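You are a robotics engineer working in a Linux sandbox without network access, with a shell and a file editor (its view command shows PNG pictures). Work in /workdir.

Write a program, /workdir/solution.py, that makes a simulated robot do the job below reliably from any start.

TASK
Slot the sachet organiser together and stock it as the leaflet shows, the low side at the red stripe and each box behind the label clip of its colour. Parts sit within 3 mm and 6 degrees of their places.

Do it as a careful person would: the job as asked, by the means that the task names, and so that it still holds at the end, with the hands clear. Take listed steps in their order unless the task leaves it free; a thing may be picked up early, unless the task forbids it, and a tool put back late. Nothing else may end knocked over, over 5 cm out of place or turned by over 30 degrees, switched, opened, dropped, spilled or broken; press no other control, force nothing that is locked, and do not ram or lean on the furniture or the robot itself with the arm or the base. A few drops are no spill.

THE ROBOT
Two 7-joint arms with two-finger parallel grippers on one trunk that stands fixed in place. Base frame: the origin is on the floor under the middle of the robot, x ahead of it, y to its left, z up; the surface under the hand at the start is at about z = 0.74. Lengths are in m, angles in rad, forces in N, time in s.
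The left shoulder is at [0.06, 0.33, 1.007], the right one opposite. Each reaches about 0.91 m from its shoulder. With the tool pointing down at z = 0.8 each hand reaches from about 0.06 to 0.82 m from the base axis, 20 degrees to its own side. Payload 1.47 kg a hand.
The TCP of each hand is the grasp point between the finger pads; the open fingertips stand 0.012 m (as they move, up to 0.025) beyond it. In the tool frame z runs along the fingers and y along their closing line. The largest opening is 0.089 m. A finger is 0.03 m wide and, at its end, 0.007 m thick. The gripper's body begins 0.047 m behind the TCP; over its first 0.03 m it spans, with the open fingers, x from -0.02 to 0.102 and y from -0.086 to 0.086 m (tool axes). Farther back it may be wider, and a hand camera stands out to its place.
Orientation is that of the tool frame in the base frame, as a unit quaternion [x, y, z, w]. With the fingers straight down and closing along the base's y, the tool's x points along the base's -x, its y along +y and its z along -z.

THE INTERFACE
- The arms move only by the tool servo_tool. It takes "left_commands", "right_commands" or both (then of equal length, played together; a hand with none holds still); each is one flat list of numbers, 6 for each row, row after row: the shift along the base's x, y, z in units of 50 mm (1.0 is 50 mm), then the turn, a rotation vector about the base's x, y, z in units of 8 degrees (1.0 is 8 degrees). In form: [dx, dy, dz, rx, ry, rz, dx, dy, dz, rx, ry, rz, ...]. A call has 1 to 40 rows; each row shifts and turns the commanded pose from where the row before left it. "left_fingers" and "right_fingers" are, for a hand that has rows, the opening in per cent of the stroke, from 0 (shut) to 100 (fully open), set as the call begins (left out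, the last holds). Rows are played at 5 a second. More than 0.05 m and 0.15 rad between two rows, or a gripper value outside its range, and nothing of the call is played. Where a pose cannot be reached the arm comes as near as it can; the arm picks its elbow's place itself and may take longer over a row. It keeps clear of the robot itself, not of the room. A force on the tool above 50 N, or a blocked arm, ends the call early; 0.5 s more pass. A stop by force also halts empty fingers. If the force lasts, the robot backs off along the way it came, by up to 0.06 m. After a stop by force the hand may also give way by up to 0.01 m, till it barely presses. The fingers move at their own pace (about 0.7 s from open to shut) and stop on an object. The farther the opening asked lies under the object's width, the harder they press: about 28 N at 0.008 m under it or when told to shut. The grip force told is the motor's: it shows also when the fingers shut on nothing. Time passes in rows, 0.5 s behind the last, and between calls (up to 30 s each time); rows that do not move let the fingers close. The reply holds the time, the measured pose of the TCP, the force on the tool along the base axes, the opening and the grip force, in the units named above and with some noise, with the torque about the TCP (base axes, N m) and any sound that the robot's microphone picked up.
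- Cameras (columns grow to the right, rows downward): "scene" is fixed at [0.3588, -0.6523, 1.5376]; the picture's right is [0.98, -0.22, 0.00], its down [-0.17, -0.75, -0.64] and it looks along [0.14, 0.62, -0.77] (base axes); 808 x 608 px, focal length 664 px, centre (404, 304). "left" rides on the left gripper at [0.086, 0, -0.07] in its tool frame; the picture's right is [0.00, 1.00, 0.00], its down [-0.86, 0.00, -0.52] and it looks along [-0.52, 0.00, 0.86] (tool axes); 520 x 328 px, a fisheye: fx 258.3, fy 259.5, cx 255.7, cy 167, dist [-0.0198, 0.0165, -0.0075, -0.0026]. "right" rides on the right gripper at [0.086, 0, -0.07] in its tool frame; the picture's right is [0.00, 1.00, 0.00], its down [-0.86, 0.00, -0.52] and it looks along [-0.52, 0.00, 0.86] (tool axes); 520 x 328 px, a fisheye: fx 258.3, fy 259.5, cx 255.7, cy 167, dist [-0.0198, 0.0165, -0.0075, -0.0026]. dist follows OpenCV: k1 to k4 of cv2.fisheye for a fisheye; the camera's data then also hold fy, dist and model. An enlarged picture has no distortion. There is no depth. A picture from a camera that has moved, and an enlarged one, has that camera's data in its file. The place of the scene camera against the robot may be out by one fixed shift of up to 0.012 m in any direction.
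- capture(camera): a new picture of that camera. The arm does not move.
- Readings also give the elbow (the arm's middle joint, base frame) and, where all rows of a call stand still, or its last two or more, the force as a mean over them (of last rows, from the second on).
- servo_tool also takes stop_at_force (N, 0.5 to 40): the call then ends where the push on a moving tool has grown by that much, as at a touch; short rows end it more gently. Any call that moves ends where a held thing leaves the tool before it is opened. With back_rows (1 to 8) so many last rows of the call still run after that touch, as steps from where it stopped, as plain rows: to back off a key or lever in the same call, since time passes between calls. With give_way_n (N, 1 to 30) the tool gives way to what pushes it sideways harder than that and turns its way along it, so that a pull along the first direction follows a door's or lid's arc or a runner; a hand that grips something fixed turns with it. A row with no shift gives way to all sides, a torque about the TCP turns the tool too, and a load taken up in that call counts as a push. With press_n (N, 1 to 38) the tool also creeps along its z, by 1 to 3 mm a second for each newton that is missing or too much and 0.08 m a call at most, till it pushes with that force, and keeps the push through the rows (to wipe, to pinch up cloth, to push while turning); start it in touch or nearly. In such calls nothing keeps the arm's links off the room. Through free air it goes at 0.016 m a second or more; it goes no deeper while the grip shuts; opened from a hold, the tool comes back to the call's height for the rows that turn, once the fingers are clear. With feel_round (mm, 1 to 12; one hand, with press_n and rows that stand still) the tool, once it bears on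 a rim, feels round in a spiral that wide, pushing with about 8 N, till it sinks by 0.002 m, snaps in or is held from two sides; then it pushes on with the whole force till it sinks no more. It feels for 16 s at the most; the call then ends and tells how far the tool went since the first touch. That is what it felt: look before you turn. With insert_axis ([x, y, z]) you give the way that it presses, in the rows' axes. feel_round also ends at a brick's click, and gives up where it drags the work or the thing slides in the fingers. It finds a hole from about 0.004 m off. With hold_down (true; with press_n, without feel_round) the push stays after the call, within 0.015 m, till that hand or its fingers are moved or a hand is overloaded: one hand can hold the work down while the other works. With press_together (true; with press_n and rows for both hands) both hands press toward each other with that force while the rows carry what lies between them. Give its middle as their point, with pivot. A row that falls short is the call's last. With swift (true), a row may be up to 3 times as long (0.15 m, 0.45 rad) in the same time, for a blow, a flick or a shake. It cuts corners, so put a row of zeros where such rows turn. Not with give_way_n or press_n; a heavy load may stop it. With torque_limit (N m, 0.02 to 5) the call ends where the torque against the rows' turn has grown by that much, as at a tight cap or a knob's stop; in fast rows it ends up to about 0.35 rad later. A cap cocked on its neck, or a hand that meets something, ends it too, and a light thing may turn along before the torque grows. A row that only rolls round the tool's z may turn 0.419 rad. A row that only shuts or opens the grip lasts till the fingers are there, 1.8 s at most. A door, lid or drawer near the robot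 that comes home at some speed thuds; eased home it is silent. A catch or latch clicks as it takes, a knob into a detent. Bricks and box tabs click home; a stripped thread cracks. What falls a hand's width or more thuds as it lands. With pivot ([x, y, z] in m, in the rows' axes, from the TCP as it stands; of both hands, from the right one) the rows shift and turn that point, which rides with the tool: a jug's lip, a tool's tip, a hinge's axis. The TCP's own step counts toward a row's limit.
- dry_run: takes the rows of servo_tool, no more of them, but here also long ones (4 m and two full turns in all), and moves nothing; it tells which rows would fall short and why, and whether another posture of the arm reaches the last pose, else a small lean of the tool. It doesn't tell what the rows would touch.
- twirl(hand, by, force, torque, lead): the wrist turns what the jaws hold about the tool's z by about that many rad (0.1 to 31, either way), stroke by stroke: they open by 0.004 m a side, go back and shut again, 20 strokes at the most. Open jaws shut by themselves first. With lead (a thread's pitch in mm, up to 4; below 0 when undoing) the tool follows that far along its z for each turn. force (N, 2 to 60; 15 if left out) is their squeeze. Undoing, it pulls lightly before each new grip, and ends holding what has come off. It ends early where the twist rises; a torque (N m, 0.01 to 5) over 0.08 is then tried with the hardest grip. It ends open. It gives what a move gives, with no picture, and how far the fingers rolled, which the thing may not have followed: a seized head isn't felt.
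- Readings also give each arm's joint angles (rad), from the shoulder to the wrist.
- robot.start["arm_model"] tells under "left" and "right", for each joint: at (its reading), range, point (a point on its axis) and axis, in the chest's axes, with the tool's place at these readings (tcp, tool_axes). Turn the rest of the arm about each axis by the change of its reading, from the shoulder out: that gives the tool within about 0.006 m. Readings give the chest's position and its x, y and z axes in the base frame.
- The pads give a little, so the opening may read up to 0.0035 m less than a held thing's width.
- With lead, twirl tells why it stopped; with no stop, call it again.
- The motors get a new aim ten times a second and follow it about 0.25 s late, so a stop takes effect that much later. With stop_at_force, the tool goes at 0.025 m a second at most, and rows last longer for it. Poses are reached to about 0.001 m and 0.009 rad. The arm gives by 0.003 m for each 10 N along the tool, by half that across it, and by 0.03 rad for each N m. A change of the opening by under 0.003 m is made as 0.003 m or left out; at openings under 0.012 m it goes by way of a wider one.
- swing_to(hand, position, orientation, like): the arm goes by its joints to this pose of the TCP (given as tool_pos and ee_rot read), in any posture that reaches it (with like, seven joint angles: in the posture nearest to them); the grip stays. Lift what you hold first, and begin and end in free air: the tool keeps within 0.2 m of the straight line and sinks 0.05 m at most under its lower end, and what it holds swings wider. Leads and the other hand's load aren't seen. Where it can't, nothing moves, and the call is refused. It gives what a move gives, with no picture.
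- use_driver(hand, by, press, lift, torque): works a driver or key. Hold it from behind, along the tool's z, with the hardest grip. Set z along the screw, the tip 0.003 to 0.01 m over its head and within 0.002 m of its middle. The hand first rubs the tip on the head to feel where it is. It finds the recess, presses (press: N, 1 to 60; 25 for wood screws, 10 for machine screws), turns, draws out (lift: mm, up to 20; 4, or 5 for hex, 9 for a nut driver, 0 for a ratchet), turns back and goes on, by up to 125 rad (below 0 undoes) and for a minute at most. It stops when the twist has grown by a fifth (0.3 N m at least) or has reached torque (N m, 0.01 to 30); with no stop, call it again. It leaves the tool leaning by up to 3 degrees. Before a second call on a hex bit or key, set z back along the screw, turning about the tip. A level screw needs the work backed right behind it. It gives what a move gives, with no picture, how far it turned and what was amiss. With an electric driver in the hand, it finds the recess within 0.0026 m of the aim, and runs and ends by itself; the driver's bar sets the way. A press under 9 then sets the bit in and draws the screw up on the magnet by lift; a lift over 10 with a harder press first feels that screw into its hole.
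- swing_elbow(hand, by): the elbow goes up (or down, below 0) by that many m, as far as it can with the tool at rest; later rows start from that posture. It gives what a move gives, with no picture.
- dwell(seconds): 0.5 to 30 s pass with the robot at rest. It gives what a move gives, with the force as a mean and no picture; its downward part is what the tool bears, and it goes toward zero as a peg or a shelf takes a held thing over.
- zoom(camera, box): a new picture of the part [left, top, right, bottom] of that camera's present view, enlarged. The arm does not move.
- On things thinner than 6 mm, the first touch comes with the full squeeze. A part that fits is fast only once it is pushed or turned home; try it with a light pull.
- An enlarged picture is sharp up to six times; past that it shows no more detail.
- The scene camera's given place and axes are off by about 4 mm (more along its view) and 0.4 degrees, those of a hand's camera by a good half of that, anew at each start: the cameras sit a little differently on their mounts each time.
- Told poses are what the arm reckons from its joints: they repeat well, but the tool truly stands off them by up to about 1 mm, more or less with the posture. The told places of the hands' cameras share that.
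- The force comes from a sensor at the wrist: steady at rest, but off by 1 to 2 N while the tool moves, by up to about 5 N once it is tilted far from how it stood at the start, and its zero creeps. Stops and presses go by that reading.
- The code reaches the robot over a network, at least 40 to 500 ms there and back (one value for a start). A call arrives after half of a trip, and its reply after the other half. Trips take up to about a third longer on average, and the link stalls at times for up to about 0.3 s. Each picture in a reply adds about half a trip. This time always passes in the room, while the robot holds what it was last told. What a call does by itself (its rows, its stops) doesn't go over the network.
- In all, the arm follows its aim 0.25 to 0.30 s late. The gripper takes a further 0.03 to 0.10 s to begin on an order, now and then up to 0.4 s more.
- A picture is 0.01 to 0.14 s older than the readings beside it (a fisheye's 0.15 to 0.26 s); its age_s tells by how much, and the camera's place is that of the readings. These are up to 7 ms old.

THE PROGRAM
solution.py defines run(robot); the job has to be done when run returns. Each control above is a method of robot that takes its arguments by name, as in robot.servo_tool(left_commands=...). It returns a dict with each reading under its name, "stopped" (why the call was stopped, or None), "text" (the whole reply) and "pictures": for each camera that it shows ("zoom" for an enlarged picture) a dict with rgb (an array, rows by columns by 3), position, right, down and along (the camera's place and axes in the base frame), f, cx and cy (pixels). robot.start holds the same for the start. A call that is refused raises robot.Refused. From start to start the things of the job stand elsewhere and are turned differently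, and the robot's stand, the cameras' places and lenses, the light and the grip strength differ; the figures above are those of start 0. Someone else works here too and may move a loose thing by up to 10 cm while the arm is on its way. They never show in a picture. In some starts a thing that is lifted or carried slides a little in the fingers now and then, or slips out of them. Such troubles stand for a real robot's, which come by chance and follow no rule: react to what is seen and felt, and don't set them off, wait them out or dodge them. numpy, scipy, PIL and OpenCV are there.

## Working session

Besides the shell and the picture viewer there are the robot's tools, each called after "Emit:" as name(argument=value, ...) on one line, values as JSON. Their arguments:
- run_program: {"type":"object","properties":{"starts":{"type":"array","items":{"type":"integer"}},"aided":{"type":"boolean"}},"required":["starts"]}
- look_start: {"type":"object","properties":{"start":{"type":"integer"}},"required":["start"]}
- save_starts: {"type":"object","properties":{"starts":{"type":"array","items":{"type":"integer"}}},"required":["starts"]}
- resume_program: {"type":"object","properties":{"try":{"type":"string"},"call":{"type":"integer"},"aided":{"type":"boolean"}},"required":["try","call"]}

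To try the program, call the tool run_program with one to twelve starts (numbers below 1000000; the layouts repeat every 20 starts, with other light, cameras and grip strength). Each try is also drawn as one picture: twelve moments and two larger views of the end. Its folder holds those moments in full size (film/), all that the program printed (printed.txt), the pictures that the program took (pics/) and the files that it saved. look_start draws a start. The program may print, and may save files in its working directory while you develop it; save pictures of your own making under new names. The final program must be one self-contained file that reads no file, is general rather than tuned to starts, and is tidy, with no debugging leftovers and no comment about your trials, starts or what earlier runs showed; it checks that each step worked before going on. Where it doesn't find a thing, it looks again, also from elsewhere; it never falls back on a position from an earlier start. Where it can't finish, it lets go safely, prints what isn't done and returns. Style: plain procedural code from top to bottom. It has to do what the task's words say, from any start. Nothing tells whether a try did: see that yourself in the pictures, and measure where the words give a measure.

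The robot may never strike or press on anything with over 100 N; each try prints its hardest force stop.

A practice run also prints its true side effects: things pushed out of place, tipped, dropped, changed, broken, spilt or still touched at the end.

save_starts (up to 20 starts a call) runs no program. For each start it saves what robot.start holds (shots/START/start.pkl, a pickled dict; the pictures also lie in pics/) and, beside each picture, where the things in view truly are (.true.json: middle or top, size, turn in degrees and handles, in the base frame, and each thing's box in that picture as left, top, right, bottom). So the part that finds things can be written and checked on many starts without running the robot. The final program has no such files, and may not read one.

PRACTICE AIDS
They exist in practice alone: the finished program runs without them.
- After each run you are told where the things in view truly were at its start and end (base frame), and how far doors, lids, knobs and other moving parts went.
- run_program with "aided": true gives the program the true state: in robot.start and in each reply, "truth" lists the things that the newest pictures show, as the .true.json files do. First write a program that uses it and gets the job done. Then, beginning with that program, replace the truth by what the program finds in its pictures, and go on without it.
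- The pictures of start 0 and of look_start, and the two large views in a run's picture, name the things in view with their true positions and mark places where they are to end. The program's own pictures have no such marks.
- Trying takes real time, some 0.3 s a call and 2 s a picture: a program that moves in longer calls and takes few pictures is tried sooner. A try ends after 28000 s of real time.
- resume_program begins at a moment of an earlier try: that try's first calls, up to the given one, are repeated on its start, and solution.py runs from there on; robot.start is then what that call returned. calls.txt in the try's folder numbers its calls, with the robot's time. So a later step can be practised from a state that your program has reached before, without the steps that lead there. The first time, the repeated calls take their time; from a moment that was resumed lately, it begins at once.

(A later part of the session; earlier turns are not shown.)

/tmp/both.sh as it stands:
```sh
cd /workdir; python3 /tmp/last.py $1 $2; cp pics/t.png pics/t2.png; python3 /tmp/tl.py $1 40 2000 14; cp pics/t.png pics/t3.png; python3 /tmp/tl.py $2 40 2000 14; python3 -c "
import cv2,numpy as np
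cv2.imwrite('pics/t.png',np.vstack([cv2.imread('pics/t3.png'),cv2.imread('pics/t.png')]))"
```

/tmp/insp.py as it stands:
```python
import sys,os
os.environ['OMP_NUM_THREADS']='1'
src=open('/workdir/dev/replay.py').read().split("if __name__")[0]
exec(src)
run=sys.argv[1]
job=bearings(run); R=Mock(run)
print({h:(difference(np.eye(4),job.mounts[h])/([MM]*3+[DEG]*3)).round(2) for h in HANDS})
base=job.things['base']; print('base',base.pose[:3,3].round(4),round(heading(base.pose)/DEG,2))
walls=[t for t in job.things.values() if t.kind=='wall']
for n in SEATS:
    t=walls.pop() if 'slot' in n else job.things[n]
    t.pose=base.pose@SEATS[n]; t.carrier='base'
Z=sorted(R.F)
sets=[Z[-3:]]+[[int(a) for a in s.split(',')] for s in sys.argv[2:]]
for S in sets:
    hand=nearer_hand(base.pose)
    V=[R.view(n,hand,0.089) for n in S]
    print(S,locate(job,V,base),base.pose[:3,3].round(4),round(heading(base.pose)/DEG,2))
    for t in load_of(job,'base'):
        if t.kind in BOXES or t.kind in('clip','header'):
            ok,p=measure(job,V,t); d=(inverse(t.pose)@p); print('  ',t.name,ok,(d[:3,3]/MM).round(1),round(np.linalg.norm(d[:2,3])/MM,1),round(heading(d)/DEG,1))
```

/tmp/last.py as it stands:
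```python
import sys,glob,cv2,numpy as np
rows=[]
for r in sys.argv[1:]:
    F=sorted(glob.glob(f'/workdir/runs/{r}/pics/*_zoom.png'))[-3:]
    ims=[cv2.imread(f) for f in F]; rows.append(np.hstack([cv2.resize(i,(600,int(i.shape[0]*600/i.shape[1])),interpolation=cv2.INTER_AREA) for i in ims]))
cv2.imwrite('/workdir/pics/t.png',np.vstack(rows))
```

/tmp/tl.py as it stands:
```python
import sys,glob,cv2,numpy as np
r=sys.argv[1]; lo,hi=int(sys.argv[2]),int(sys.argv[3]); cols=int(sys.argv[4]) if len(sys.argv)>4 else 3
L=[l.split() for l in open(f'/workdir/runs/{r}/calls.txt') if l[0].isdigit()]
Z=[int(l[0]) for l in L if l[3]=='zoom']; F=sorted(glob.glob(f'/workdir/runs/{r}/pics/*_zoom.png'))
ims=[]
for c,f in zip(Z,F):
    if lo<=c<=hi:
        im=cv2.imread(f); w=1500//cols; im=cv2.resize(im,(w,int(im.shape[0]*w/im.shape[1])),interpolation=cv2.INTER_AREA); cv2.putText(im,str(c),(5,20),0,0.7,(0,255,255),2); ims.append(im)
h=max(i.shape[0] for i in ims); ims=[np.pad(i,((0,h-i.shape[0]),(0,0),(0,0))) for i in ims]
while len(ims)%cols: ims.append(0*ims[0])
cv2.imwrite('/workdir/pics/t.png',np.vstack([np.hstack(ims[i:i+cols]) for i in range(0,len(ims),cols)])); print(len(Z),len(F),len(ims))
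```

```bash
cd /workdir; python3 /tmp/chk.py <<'EOF'
truly, at the end (base frame, m): organiser base middle [0.503, -0.021, 0.747], turned -176.0 degrees; sloping wall middle [0.538, -0.019, 0.795], turned -176.0 degrees; sloping wall middle [0.467, -0.023, 0.795], turned -176.0 degrees; sloping wall middle [0.396, -0.027, 0.795], turned -176.0 degrees; sloping wall middle [0.609, -0.014, 0.795], turned -176.0 degrees; low rail middle [0.499, 0.036, 0.779], turned 3.0 degrees; medium rail middle [0.503, -0.021, 0.788], turned 3.0 degrees; tall rail middle [0.507, -0.078, 0.797], turned -177.0 degrees; green label clip middle [0.57, 0.04, 0.797], turned -176.0 degrees; green tea box middle [0.571, 0.012, 0.791], turned 4.0 degrees; red label clip middle [0.5, 0.036, 0.797], turned -177.0 degrees; spiced tea box middle [0.501, 0.008, 0.791], turned 5.0 degrees; pink label clip middle [0.429, 0.032, 0.797], turned -176.0 degrees; sweetener box middle [0.429, 0.002, 0.791], turned 3.0 degrees; brown label clip middle [0.573, -0.017, 0.815], turned -177.0 degrees; sugar box middle [0.574, -0.045, 0.81], turned 3.0 degrees
truly, at the end (base frame, m): organiser base middle [0.558, -0.067, 0.747], turned -78.0 degrees; sloping wall middle [0.537, 0.038, 0.795], turned -78.0 degrees; sloping wall middle [0.552, -0.032, 0.795], turned -78.0 degrees; sloping wall middle [0.566, -0.101, 0.795], turned -78.0 degrees; sloping wall middle [0.58, -0.171, 0.795], turned -78.0 degrees; low rail middle [0.503, -0.078, 0.779], turned -78.0 degrees; medium rail middle [0.558, -0.067, 0.788], turned -78.0 degrees; tall rail middle [0.614, -0.055, 0.797], turned -78.0 degrees; green label clip middle [0.489, -0.009, 0.797], turned 102.0 degrees; green tea box middle [0.516, -0.003, 0.791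], turned 102.0 degrees; red label clip middle [0.503, -0.078, 0.797], turned -78.0 degrees; spiced tea box middle [0.529, -0.072, 0.791], turned 102.0 degrees; pink label clip middle [0.517, -0.147, 0.797], turned 102.0 degrees; sweetener box middle [0.544, -0.142, 0.791], turned 101.0 degrees; brown label clip middle [0.545, 0.003, 0.815], turned 102.0 degrees; sugar box middle [0.572, 0.01, 0.81], turned -78.0 degrees
EOF
sh /tmp/both.sh 049_start341 049_start377
```

```text
slot 2 0.5(0.4,0.1)/0 slot 3 0.6(0.6,-0.2)/0 slot 4 0.9(0.7,-0.5)/0 slot 1 0.6(0.3,-0.5)/0 low rail 0.5(0.5,-0.1)/-1 medium rail 0.0(0.0,0.0)/-1 tall rail 0.5(-0.5,0.1)/-1 green clip 0.4(0.4,0.2)/0 green box 1.1(1.1,-0.3)/0 red clip 0.5(-0.5,-0.1)/-1 red box 0.6(0.2,-0.6)/1 pink clip 0.6(-0.4,-0.4)/0 pink box 1.8(1.5,1.0)/-1 brown clip 0.9(0.9,0.3)/-1 brown box 1.6(1.6,-0.2)/-1
slot 1 0.7(-0.6,0.4)/0 slot 2 1.1(0.0,1.1)/0 slot 3 1.2(-0.6,1.1)/0 slot 4 0.8(-0.2,0.8)/0 low rail 0.9(-0.2,0.9)/0 medium rail 0.0(0.0,0.0)/0 tall rail 0.7(-0.6,0.3)/0 green clip 1.0(0.4,0.9)/0 green box 0.1(-0.1,0.1)/0 red clip 0.9(-0.2,0.9)/0 red box 1.3(-0.9,-0.9)/0 pink clip 1.2(-0.8,0.9)/0 pink box 0.3(-0.3,-0.2)/-1 brown clip 1.2(-0.2,1.2)/0 brown box 1.8(-1.7,0.6)/0
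150 150 140
111 111 98
```

View /workdir/pics/t2.png

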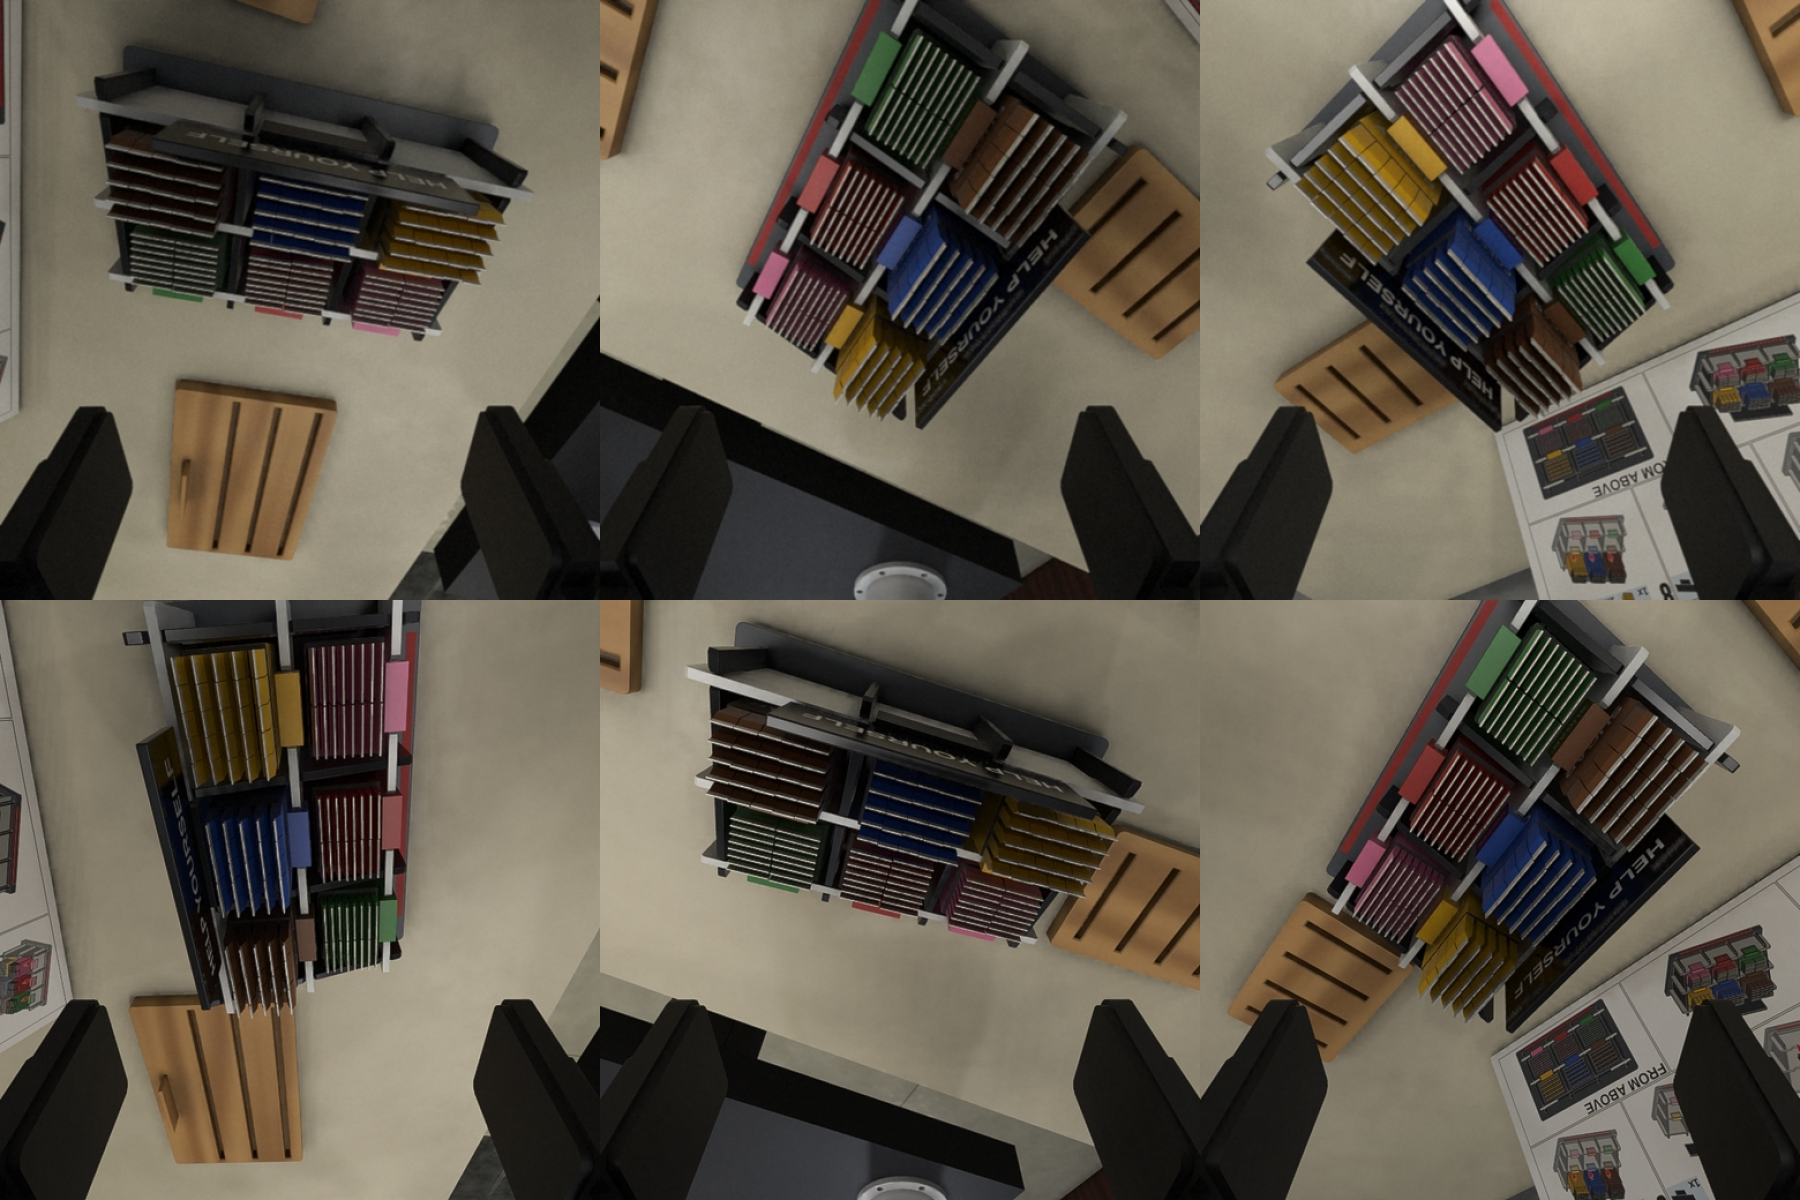

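View /workdir/pics/t.png

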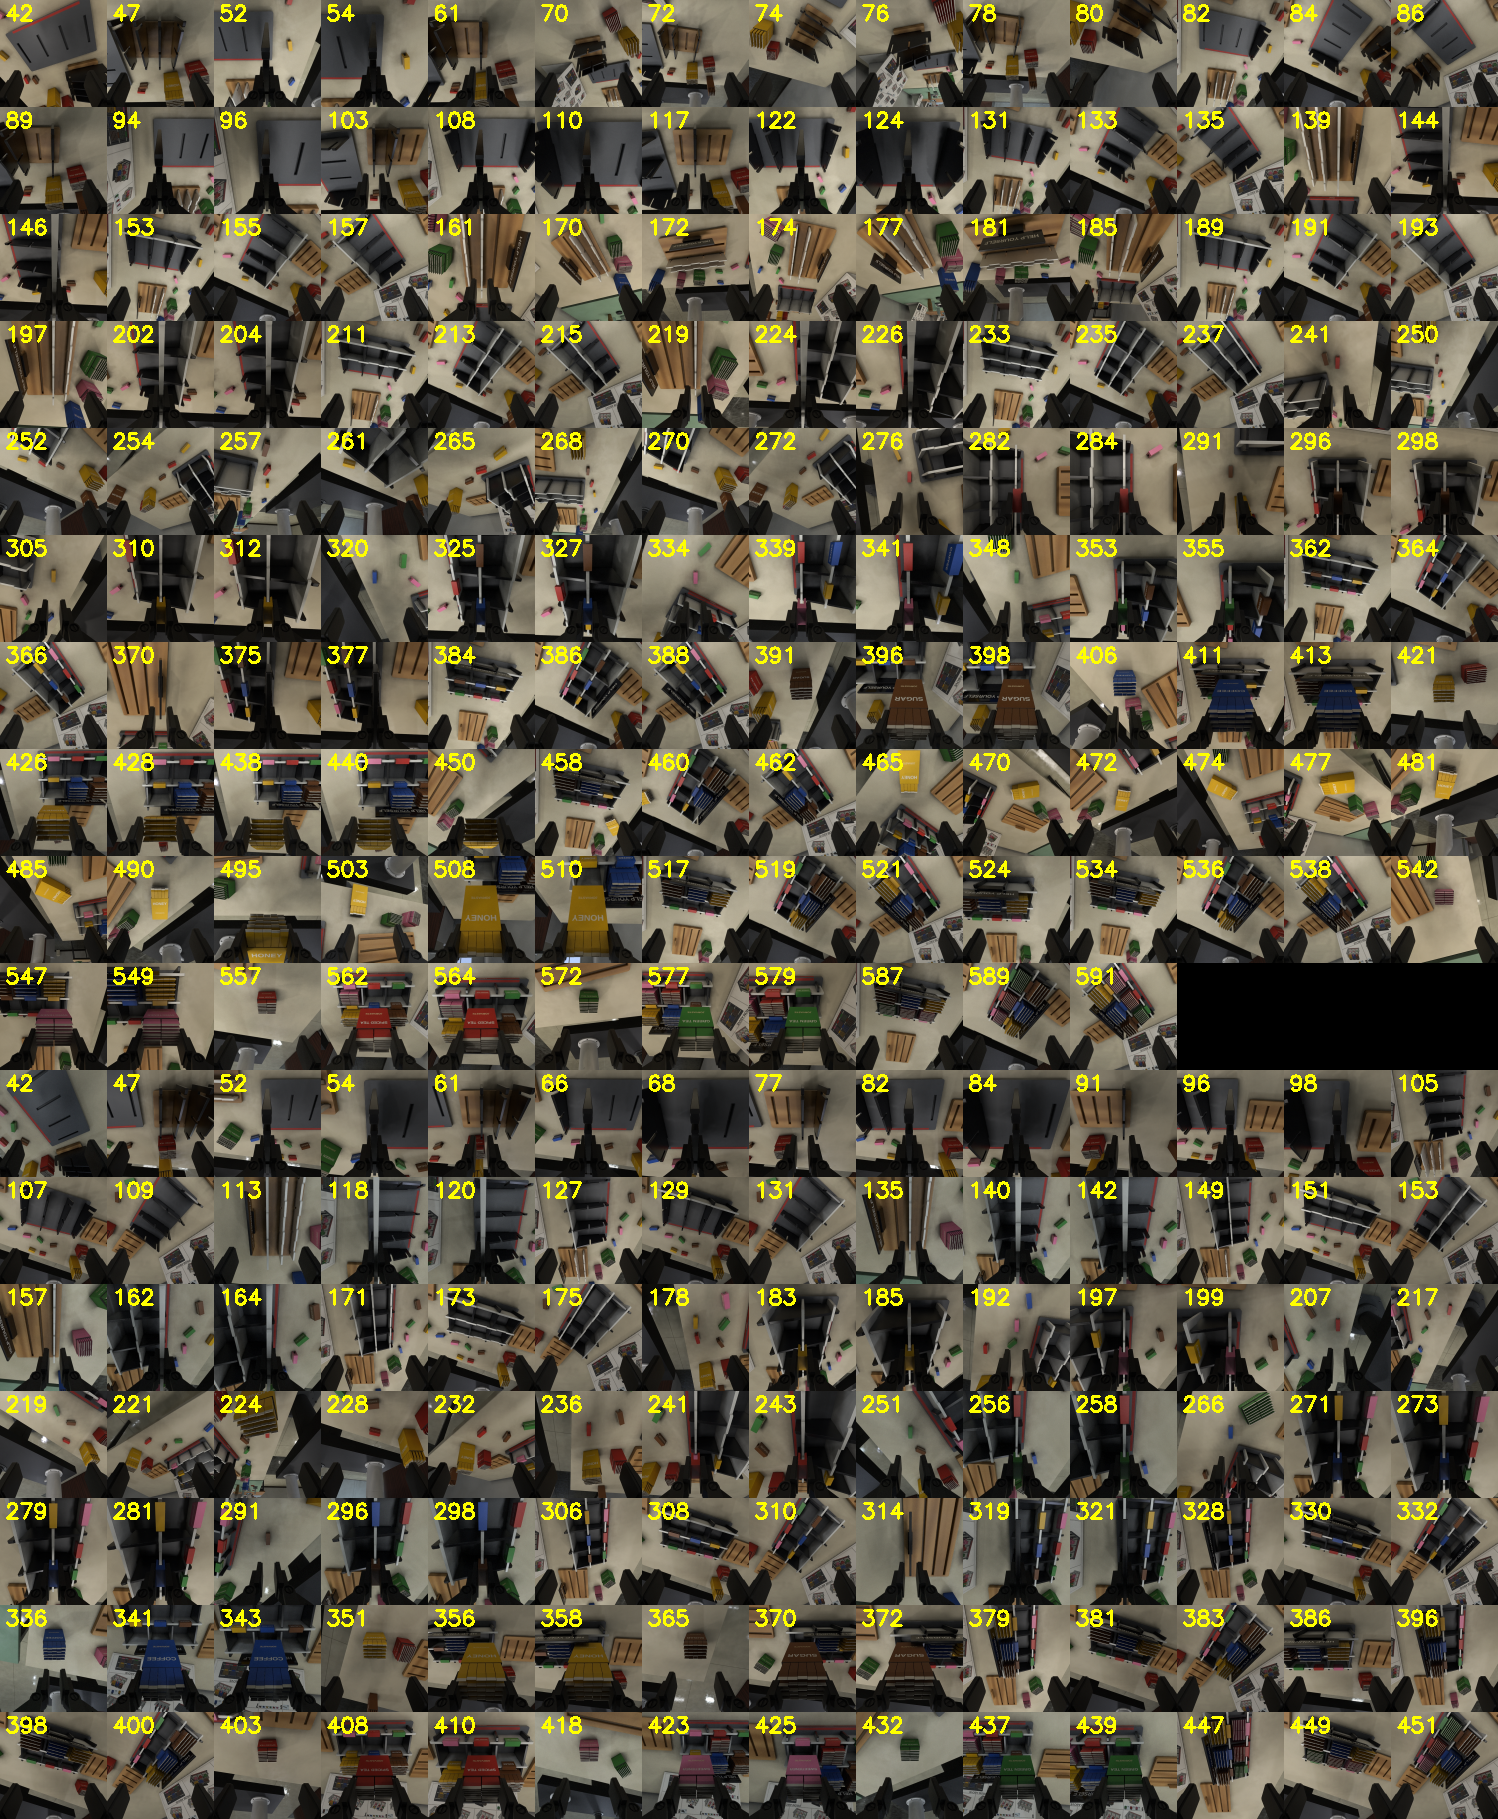

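Emit:
run_program(starts=[394,363])

```text
start 394: the program ran to its end; ended at 2104 s after 754 calls; force stops 0; side effects: none; picture: runs/050_start394/film.png
truly, at the start (base frame, m): organiser base middle [0.582, 0.051, 0.747], turned -177.0 degrees; sloping wall middle [0.58, -0.098, 0.797], turned -93.0 degrees; sloping wall middle [0.578, -0.138, 0.797], turned -93.0 degrees; sloping wall middle [0.575, -0.177, 0.797], turned -93.0 degrees; sloping wall middle [0.573, -0.217, 0.797], turned -93.0 degrees; low rail middle [0.603, 0.285, 0.769], turned -89.0 degrees; medium rail middle [0.643, 0.286, 0.778], turned -89.0 degrees; tall rail middle [0.683, 0.287, 0.787], turned -89.0 degrees; green label clip middle [0.371, 0.08, 0.751], turned -70.0 degrees; green tea box middle [0.508, 0.318, 0.777], turned -68.0 degrees; red label clip middle [0.363, -0.053, 0.751], turned -88.0 degrees; spiced tea box middle [0.371, -0.278, 0.777], turned -88.0 degrees; pink label clip middle [0.464, 0.188, 0.751], turned -69.0 degrees; sweetener box middle [0.438, 0.274, 0.777], turned -89.0 degrees; brown label clip middle [0.421, -0.064, 0.751], turned -4.0 degrees; sugar box middle [0.499, -0.407, 0.796], turned -126.0 degrees
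truly, at the end (base frame, m): organiser base middle [0.582, 0.051, 0.747], turned -177.0 degrees; sloping wall middle [0.688, 0.057, 0.795], turned -177.0 degrees; sloping wall middle [0.476, 0.046, 0.795], turned -177.0 degrees; sloping wall middle [0.547, 0.05, 0.795], turned -177.0 degrees; sloping wall middle [0.617, 0.053, 0.795], turned -177.0 degrees; low rail middle [0.58, 0.109, 0.779], turned -177.0 degrees; medium rail middle [0.582, 0.052, 0.788], turned -177.0 degrees; tall rail middle [0.584, -0.005, 0.797], turned -177.0 degrees; green label clip middle [0.651, 0.113, 0.797], turned 3.0 degrees; green tea box middle [0.652, 0.085, 0.791], turned 3.0 degrees; red label clip middle [0.58, 0.109, 0.797], turned 3.0 degrees; spiced tea box middle [0.582, 0.082, 0.791], turned 3.0 degrees; pink label clip middle [0.509, 0.106, 0.797], turned 3.0 degrees; sweetener box middle [0.511, 0.078, 0.791], turned 3.0 degrees; brown label clip middle [0.653, 0.056, 0.815], turned 3.0 degrees; sugar box middle [0.655, 0.028, 0.81], turned -177.0 degrees
The organiser is slotted together and stocked.

start 363: the program ran to its end; ended at 1085 s after 432 calls; force stops 0; side effects: none; picture: runs/050_start363/film.png
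truly, at the start (base frame, m): organiser base middle [0.523, 0.021, 0.747], turned -111.0 degrees; sloping wall middle [0.457, -0.164, 0.797], turned -88.0 degrees; sloping wall middle [0.458, -0.204, 0.797], turned -88.0 degrees; sloping wall middle [0.459, -0.244, 0.797], turned -88.0 degrees; sloping wall middle [0.461, -0.284, 0.797], turned -88.0 degrees; low rail middle [0.424, 0.365, 0.769], turned -97.0 degrees; medium rail middle [0.463, 0.361, 0.778], turned -97.0 degrees; tall rail middle [0.503, 0.356, 0.787], turned -97.0 degrees; green label clip middle [0.363, 0.011, 0.751], turned -115.0 degrees; green tea box middle [0.343, 0.316, 0.777], turned -83.0 degrees; red label clip middle [0.337, -0.104, 0.751], turned -5.0 degrees; spiced tea box middle [0.324, -0.31, 0.777], turned -72.0 degrees; pink label clip middle [0.302, 0.193, 0.751], turned -63.0 degrees; sweetener box middle [0.281, 0.387, 0.777], turned 179.0 degrees; brown label clip middle [0.307, -0.031, 0.751], turned -66.0 degrees; sugar box middle [0.423, -0.381, 0.796], turned 55.0 degrees
truly, at the end (base frame, m): organiser base middle [0.519, 0.021, 0.747], turned -112.0 degrees; sloping wall middle [0.559, 0.12, 0.795], turned -112.0 degrees; sloping wall middle [0.533, 0.054, 0.795], turned -112.0 degrees; sloping wall middle [0.506, -0.012, 0.795], turned -112.0 degrees; sloping wall middle [0.48, -0.078, 0.795], turned -112.0 degrees; low rail middle [0.466, 0.042, 0.779], turned 68.0 degrees; medium rail middle [0.519, 0.021, 0.788], turned -112.0 degrees; tall rail middle [0.572, 0.0, 0.797], turned -112.0 degrees; green label clip middle [0.492, 0.107, 0.797], turned 68.0 degrees; green tea box middle [0.518, 0.097, 0.791], turned -112.0 degrees; red label clip middle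 [0.466, 0.041, 0.797], turned -112.0 degrees; spiced tea box middle [0.491, 0.032, 0.791], turned 68.0 degrees; pink label clip middle [0.44, -0.024, 0.797], turned 69.0 degrees; sweetener box middle [0.468, -0.035, 0.791], turned 68.0 degrees; brown label clip middle [0.545, 0.087, 0.815], turned 68.0 degrees; sugar box middle [0.572, 0.076, 0.81], turned -111.0 degrees
The organiser is slotted together and stocked.
```

```bash
cd /workdir; python3 /tmp/chk.py <<'EOF'
truly, at the end (base frame, m): organiser base middle [0.582, 0.051, 0.747], turned -177.0 degrees; sloping wall middle [0.688, 0.057, 0.795], turned -177.0 degrees; sloping wall middle [0.476, 0.046, 0.795], turned -177.0 degrees; sloping wall middle [0.547, 0.05, 0.795], turned -177.0 degrees; sloping wall middle [0.617, 0.053, 0.795], turned -177.0 degrees; low rail middle [0.58, 0.109, 0.779], turned -177.0 degrees; medium rail middle [0.582, 0.052, 0.788], turned -177.0 degrees; tall rail middle [0.584, -0.005, 0.797], turned -177.0 degrees; green label clip middle [0.651, 0.113, 0.797], turned 3.0 degrees; green tea box middle [0.652, 0.085, 0.791], turned 3.0 degrees; red label clip middle [0.58, 0.109, 0.797], turned 3.0 degrees; spiced tea box middle [0.582, 0.082, 0.791], turned 3.0 degrees; pink label clip middle [0.509, 0.106, 0.797], turned 3.0 degrees; sweetener box middle [0.511, 0.078, 0.791], turned 3.0 degrees; brown label clip middle [0.653, 0.056, 0.815], turned 3.0 degrees; sugar box middle [0.655, 0.028, 0.81], turned -177.0 degrees
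truly, at the end (base frame, m): organiser base middle [0.519, 0.021, 0.747], turned -112.0 degrees; sloping wall middle [0.559, 0.12, 0.795], turned -112.0 degrees; sloping wall middle [0.533, 0.054, 0.795], turned -112.0 degrees; sloping wall middle [0.506, -0.012, 0.795], turned -112.0 degrees; sloping wall middle [0.48, -0.078, 0.795], turned -112.0 degrees; low rail middle [0.466, 0.042, 0.779], turned 68.0 degrees; medium rail middle [0.519, 0.021, 0.788], turned -112.0 degrees; tall rail middle [0.572, 0.0, 0.797], turned -112.0 degrees; green label clip middle [0.492, 0.107, 0.797], turned 68.0 degrees; green tea box middle [0.518, 0.097, 0.791], turned -112.0 degrees; red label clip middle [0.466, 0.041, 0.797], turned -112.0 degrees; spiced tea box middle [0.491, 0.032, 0.791], turned 68.0 degrees; pink label clip middle [0.44, -0.024, 0.797], turned 69.0 degrees; sweetener box middle [0.468, -0.035, 0.791], turned 68.0 degrees; brown label clip middle [0.545, 0.087, 0.815], turned 68.0 degrees; sugar box middle [0.572, 0.076, 0.81], turned -111.0 degrees
EOF
sh /tmp/both.sh 050_start394 050_start363; md5sum solution.py runs/04[4689]_*/solution.py runs/050_*/solution.py
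```

```text
slot 1 1.1(0.3,-1.0)/0 slot 4 0.4(-0.4,0.0)/0 slot 3 0.8(-0.5,-0.6)/0 slot 2 0.6(0.4,-0.3)/0 low rail 1.3(-0.7,-1.0)/0 medium rail 1.0(-0.0,-1.0)/0 tall rail 1.2(0.6,-1.0)/0 green clip 1.9(-0.8,-1.7)/0 green box 2.2(-0.5,-2.2)/0 red clip 1.3(-0.7,-1.0)/0 red box 2.9(-1.5,-2.5)/0 pink clip 1.5(-0.7,-1.4)/0 pink box 2.3(-1.4,-1.8)/0 brown clip 1.7(-0.2,-1.6)/0 brown box 2.2(-0.8,-2.1)/0
slot 1 0.8(-0.3,0.7)/0 slot 2 0.9(-0.3,0.9)/0 slot 3 0.1(-0.0,0.1)/0 slot 4 0.2(-0.1,0.2)/0 low rail 0.0(-0.0,-0.0)/0 medium rail 0.0(0.0,0.0)/0 tall rail 0.0(0.0,0.0)/0 green clip 1.0(1.0,0.2)/0 green box 0.8(0.7,-0.4)/0 red clip 1.0(0.9,0.4)/0 red box 1.6(0.1,-1.6)/0 pink clip 0.1(-0.1,0.1)/1 pink box 1.7(-0.2,1.7)/0 brown clip 0.1(0.1,-0.1)/0 brown box 0.6(0.4,0.5)/1
189 189 182
112 112 112
c054d104d2e580d33fa34740a0045ecb  solution.py
c054d104d2e580d33fa34740a0045ecb  runs/044_start319/solution.py
c054d104d2e580d33fa34740a0045ecb  runs/044_start345/solution.py
c054d104d2e580d33fa34740a0045ecb  runs/046_start302/solution.py
c054d104d2e580d33fa34740a0045ecb  runs/046_start387/solution.py
c054d104d2e580d33fa34740a0045ecb  runs/048_start324/solution.py
c054d104d2e580d33fa34740a0045ecb  runs/048_start369/solution.py
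c054d104d2e580d33fa34740a0045ecb  runs/049_start341/solution.py
c054d104d2e580d33fa34740a0045ecb  runs/049_start377/solution.py
c054d104d2e580d33fa34740a0045ecb  runs/050_start363/solution.py
c054d104d2e580d33fa34740a0045ecb  runs/050_start394/solution.py
```

View /workdir/pics/t2.png

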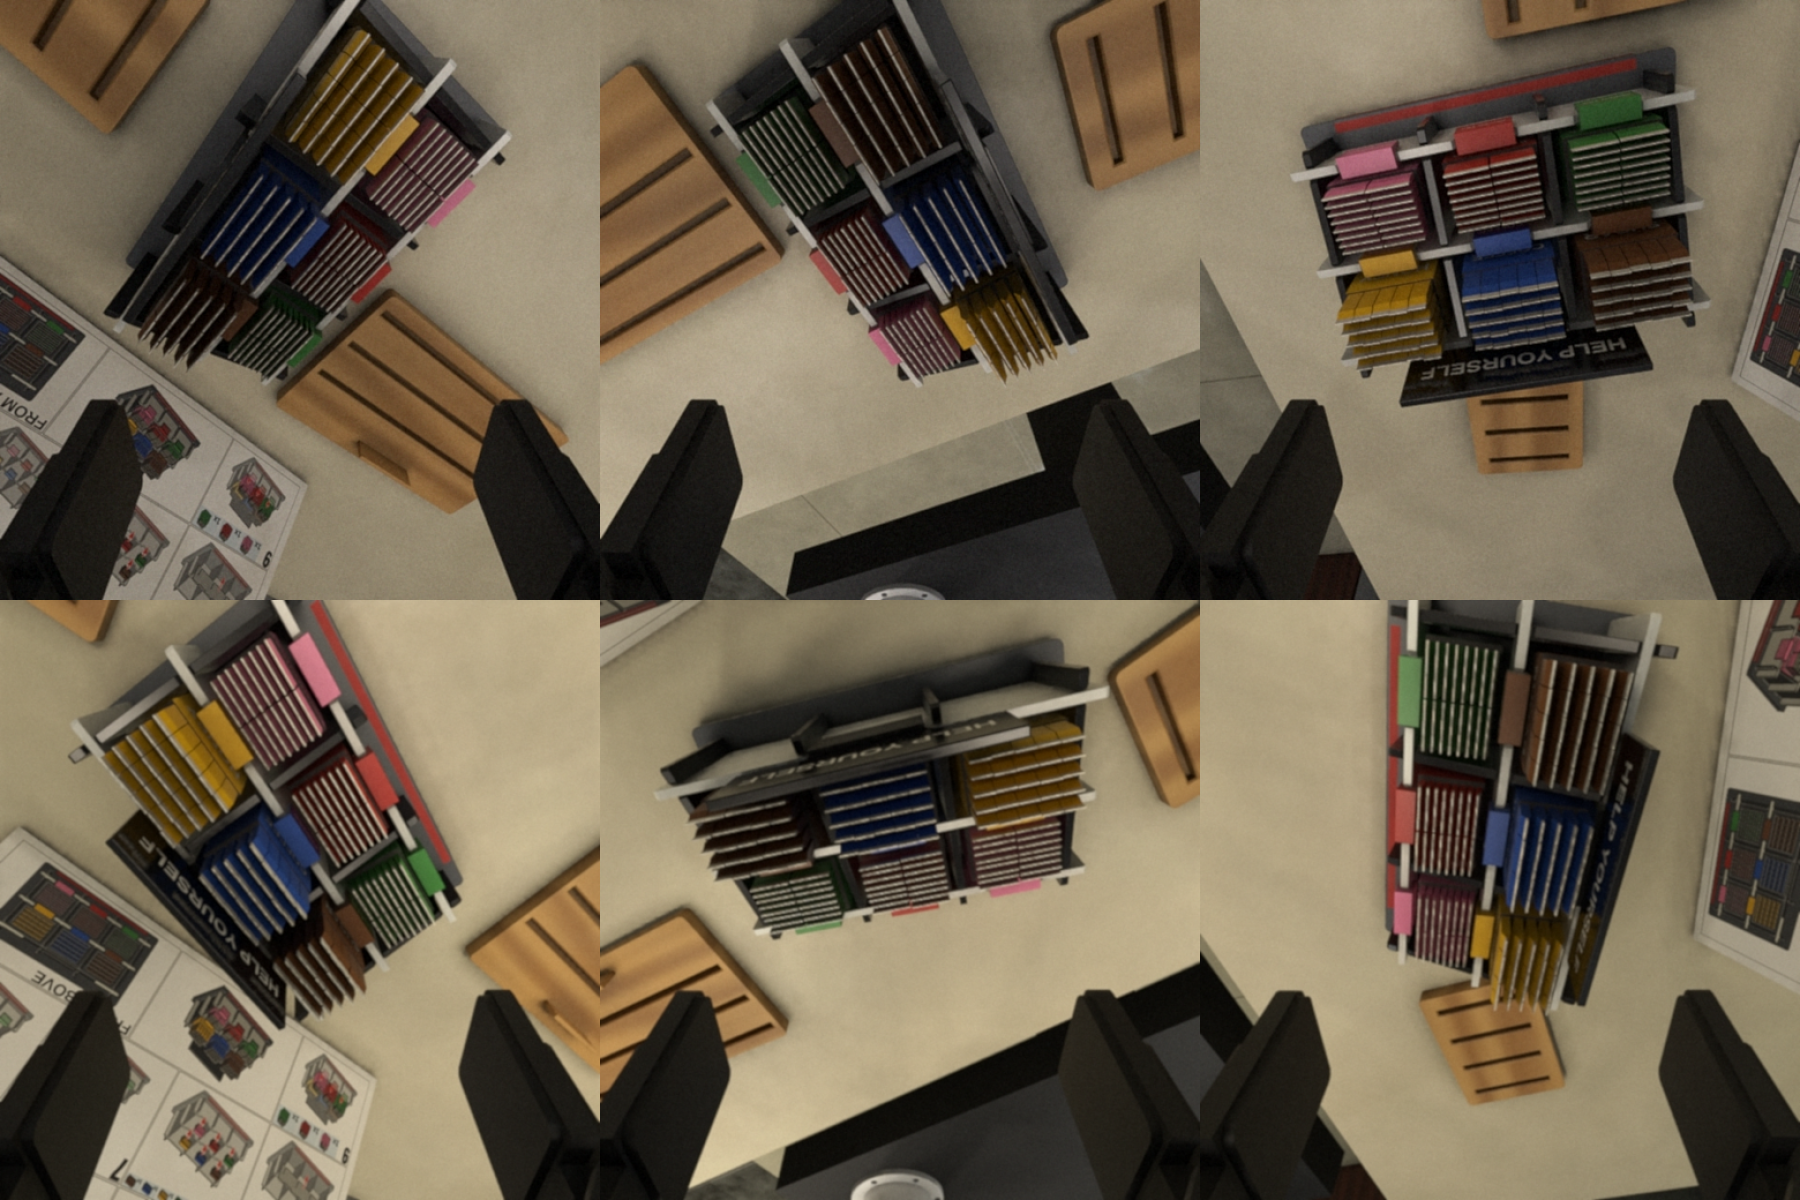

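View /workdir/pics/t.png

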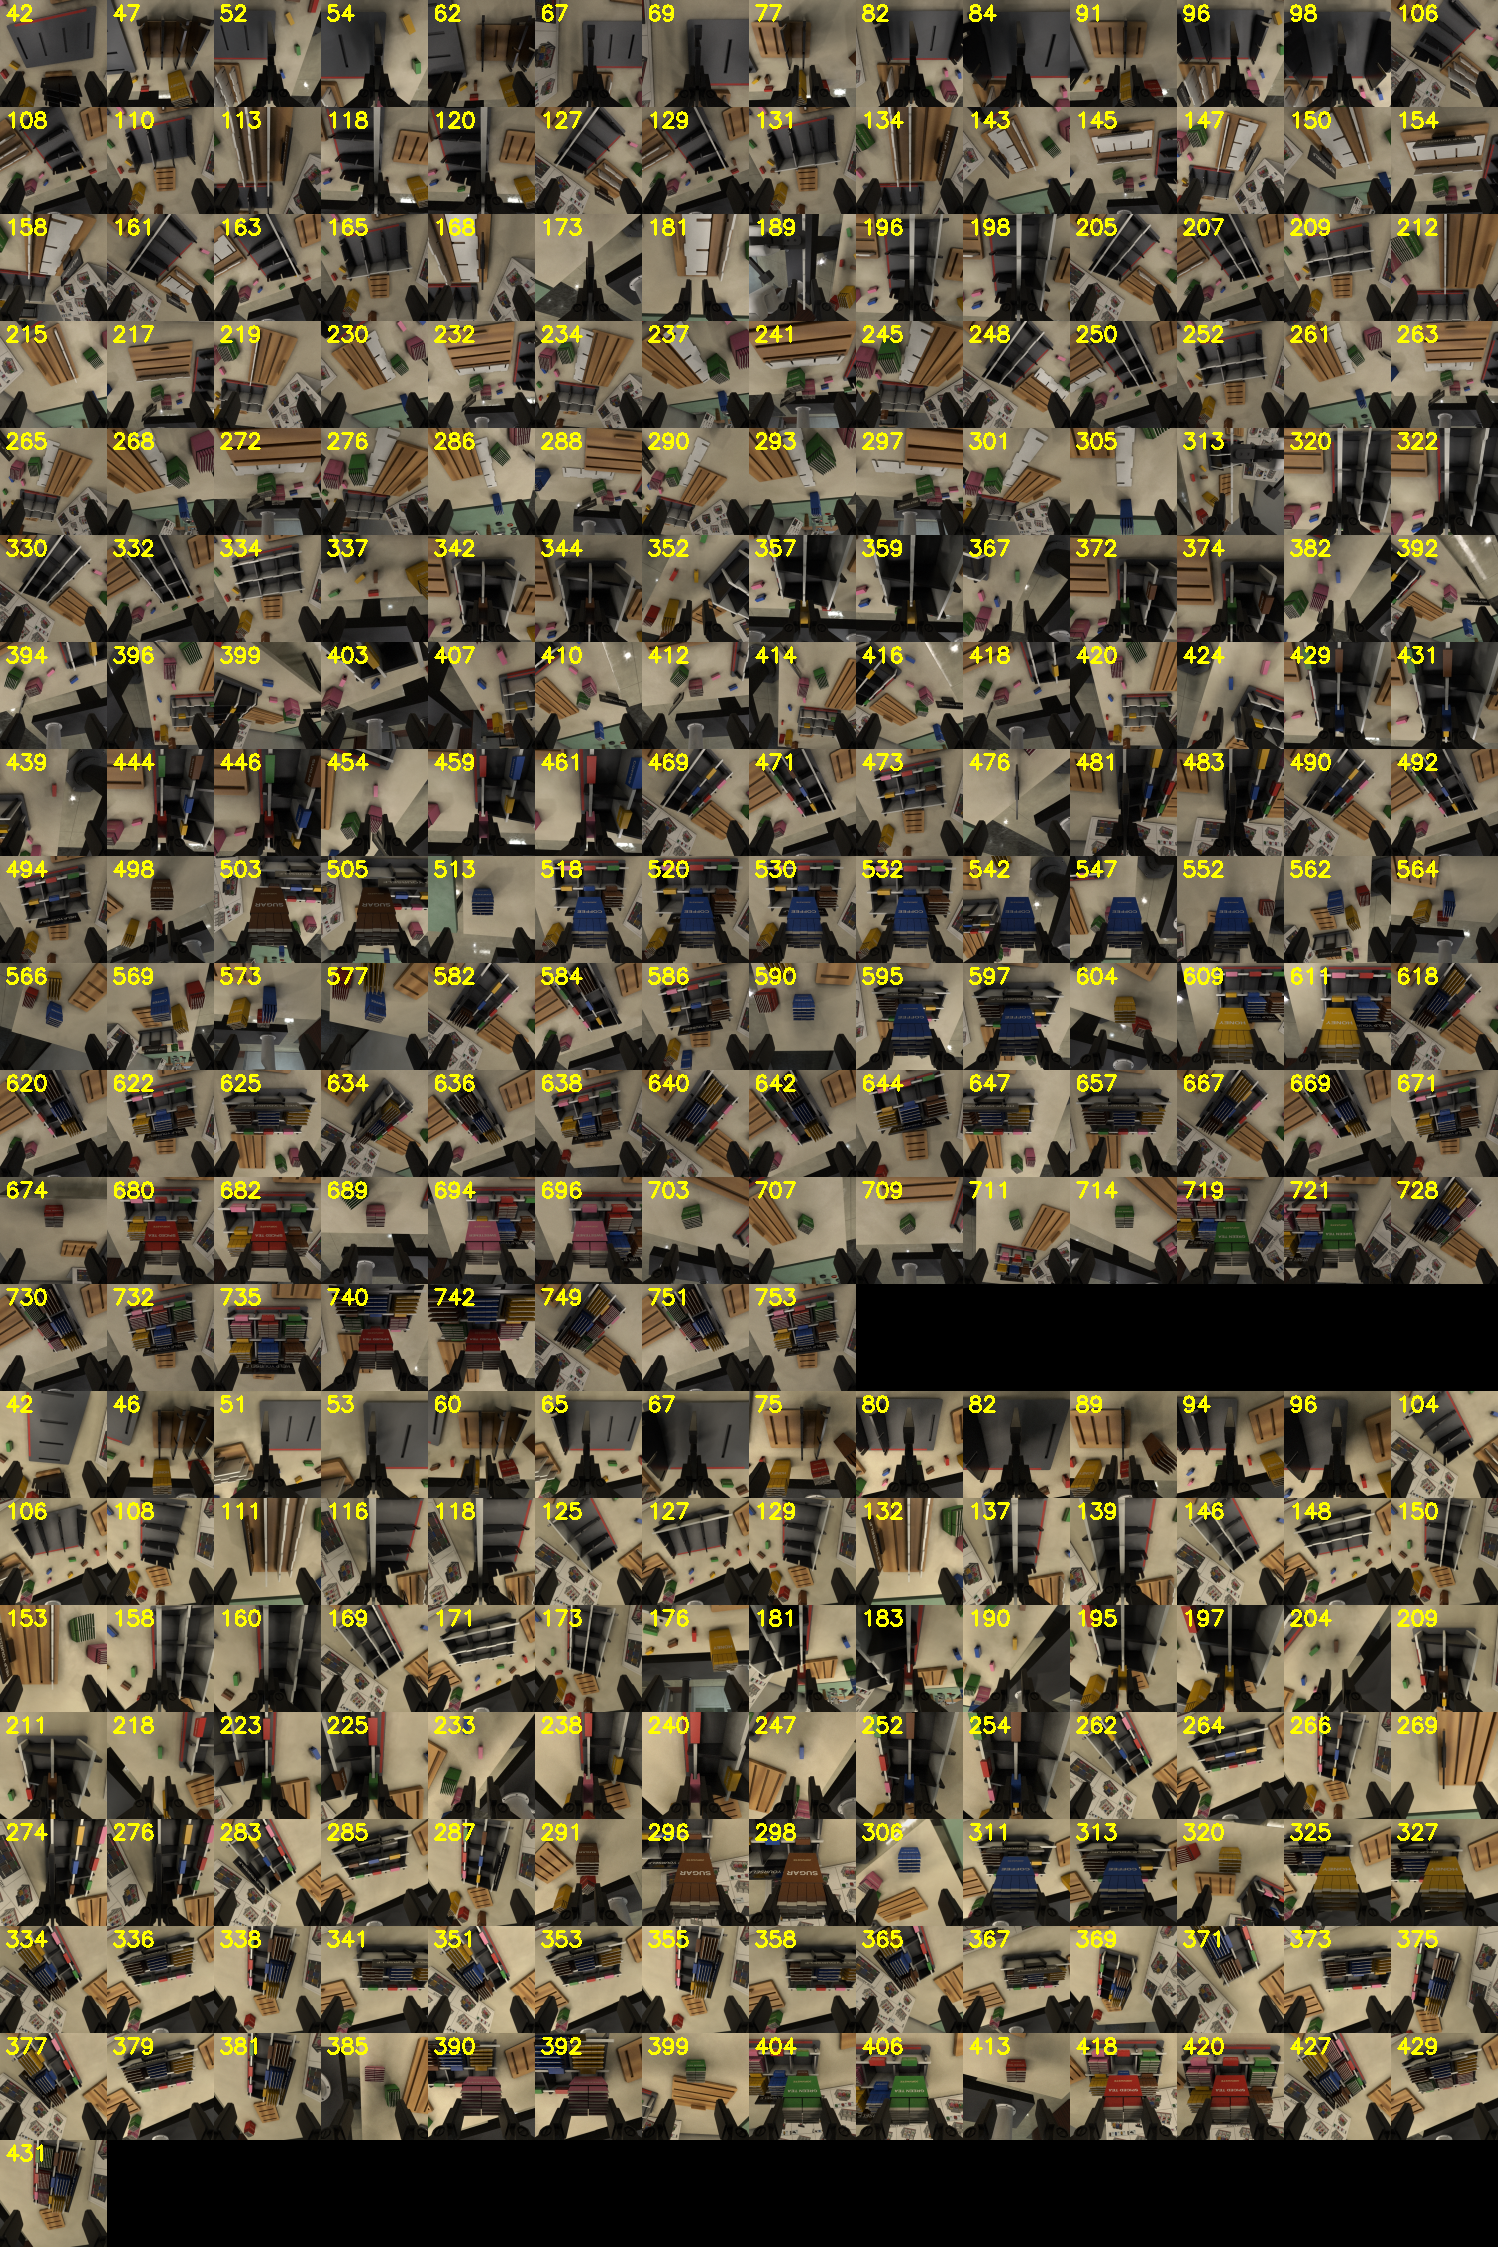

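Emit:
save_starts(starts=[324,369,341,377,394,363])

```text
shots/324: start.pkl, pics/000_scene.true.json, pics/000_right.true.json, pics/000_left.true.json
shots/369: start.pkl, pics/000_scene.true.json, pics/000_right.true.json, pics/000_left.true.json
shots/341: start.pkl, pics/000_scene.true.json, pics/000_right.true.json, pics/000_left.true.json
shots/377: start.pkl, pics/000_scene.true.json, pics/000_right.true.json, pics/000_left.true.json
shots/394: start.pkl, pics/000_scene.true.json, pics/000_right.true.json, pics/000_left.true.json
shots/363: start.pkl, pics/000_scene.true.json, pics/000_right.true.json, pics/000_left.true.json
```

```bash
cd /workdir; export OMP_NUM_THREADS=1; for p in "048_start324 048_start369" "049_start341 049_start377" "050_start394 050_start363"; do for r in $p; do python3 /tmp/insp.py $r > /tmp/m_$r.txt 2>&1 & done; wait; done; for f in /tmp/m_0*.txt; do echo $f; grep -E "header|blue|yellow|Error|red box" $f; done; grep -nE "open\(|print\(|truth|pickle|^import|^from" solution.py
```

```text
/tmp/m_048_start324.txt
   header True [ 1.1  0.1 -0.4] 1.1 -0.1
   blue box True [-0.6  0.6  0. ] 0.8 0.0
   yellow box True [-1.2  2.4  0. ] 2.7 0.0
   red box True [0.  0.6 0. ] 0.6 0.0
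   blue clip True [ 0.2  0.1 -0.1] 0.2 0.0
   yellow clip True [-0.2  0.5  0. ] 0.5 0.1
/tmp/m_048_start369.txt
   header True [ 1.1 -0.2  0.7] 1.1 -0.1
   blue box True [1.2 1.2 0. ] 1.7 0.0
   yellow box True [-0.6  0.6  0. ] 0.8 0.0
   red box True [-0.   1.2  0. ] 1.2 0.0
   blue clip True [1.  0.5 1.3] 1.1 0.2
   yellow clip True [-0.1  0.5  1.4] 0.5 0.2
/tmp/m_049_start341.txt
   header True [-0.1 -0.1 -0.8] 0.1 -0.1
   blue box True [0.  0.6 0. ] 0.6 0.0
   yellow box True [-1.2  1.2  0. ] 1.7 0.0
   red box True [-0.6 -0.   0. ] 0.6 2.0
   blue clip True [0.2 0.4 0.4] 0.4 0.0
   yellow clip True [-0.4  0.3 -0. ] 0.5 0.7
/tmp/m_049_start377.txt
   header True [ 0.3 -0.2 -0.5] 0.4 0.2
   blue box True [ 1.2 -1.8  0. ] 2.2 0.0
   yellow box True [-0.  -0.6  0. ] 0.6 0.0
   red box True [-1.2 -1.2  0. ] 1.7 0.0
   blue clip True [ 0.4 -0.1 -1.1] 0.4 -0.2
   yellow clip True [-0.6 -0.1 -0.3] 0.6 0.1
/tmp/m_050_start363.txt
   header True [-1.4 -0.3 -0.7] 1.4 0.5
   blue box True [0. 0. 0.] 0.0 0.0
   yellow box True [-0.   0.6  0. ] 0.6 0.0
   red box True [ 0.6 -1.8  0. ] 1.9 0.0
   blue clip True [0.8 0.  0.3] 0.8 0.1
   yellow clip True [ 0.6 -0.2  0.1] 0.6 0.4
/tmp/m_050_start394.txt
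   header True [ 0.1  1.  -1.1] 1.0 0.1
   blue box True [-1.8 -0.   0. ] 1.8 0.0
   yellow box True [-1.2  0.   0. ] 1.2 0.0
   red box True [-1.8 -1.2  0. ] 2.2 0.0
   blue clip True [-0.1 -0.4  0. ] 0.4 0.3
   yellow clip True [ 0.8 -0.3 -0.2] 0.9 0.2
7:from functools import cache
8:from itertools import product
9:from types import SimpleNamespace
11:import cv2
12:import numpy as np
13:from scipy.spatial import ConvexHull, cKDTree
14:from scipy.spatial.transform import Rotation
1798:        print("The organiser is slotted together and stocked.")
1800:        print(f"Stopped, because {trouble}. Not done:", ", ".join(open_seats(job, SEATS)))
```

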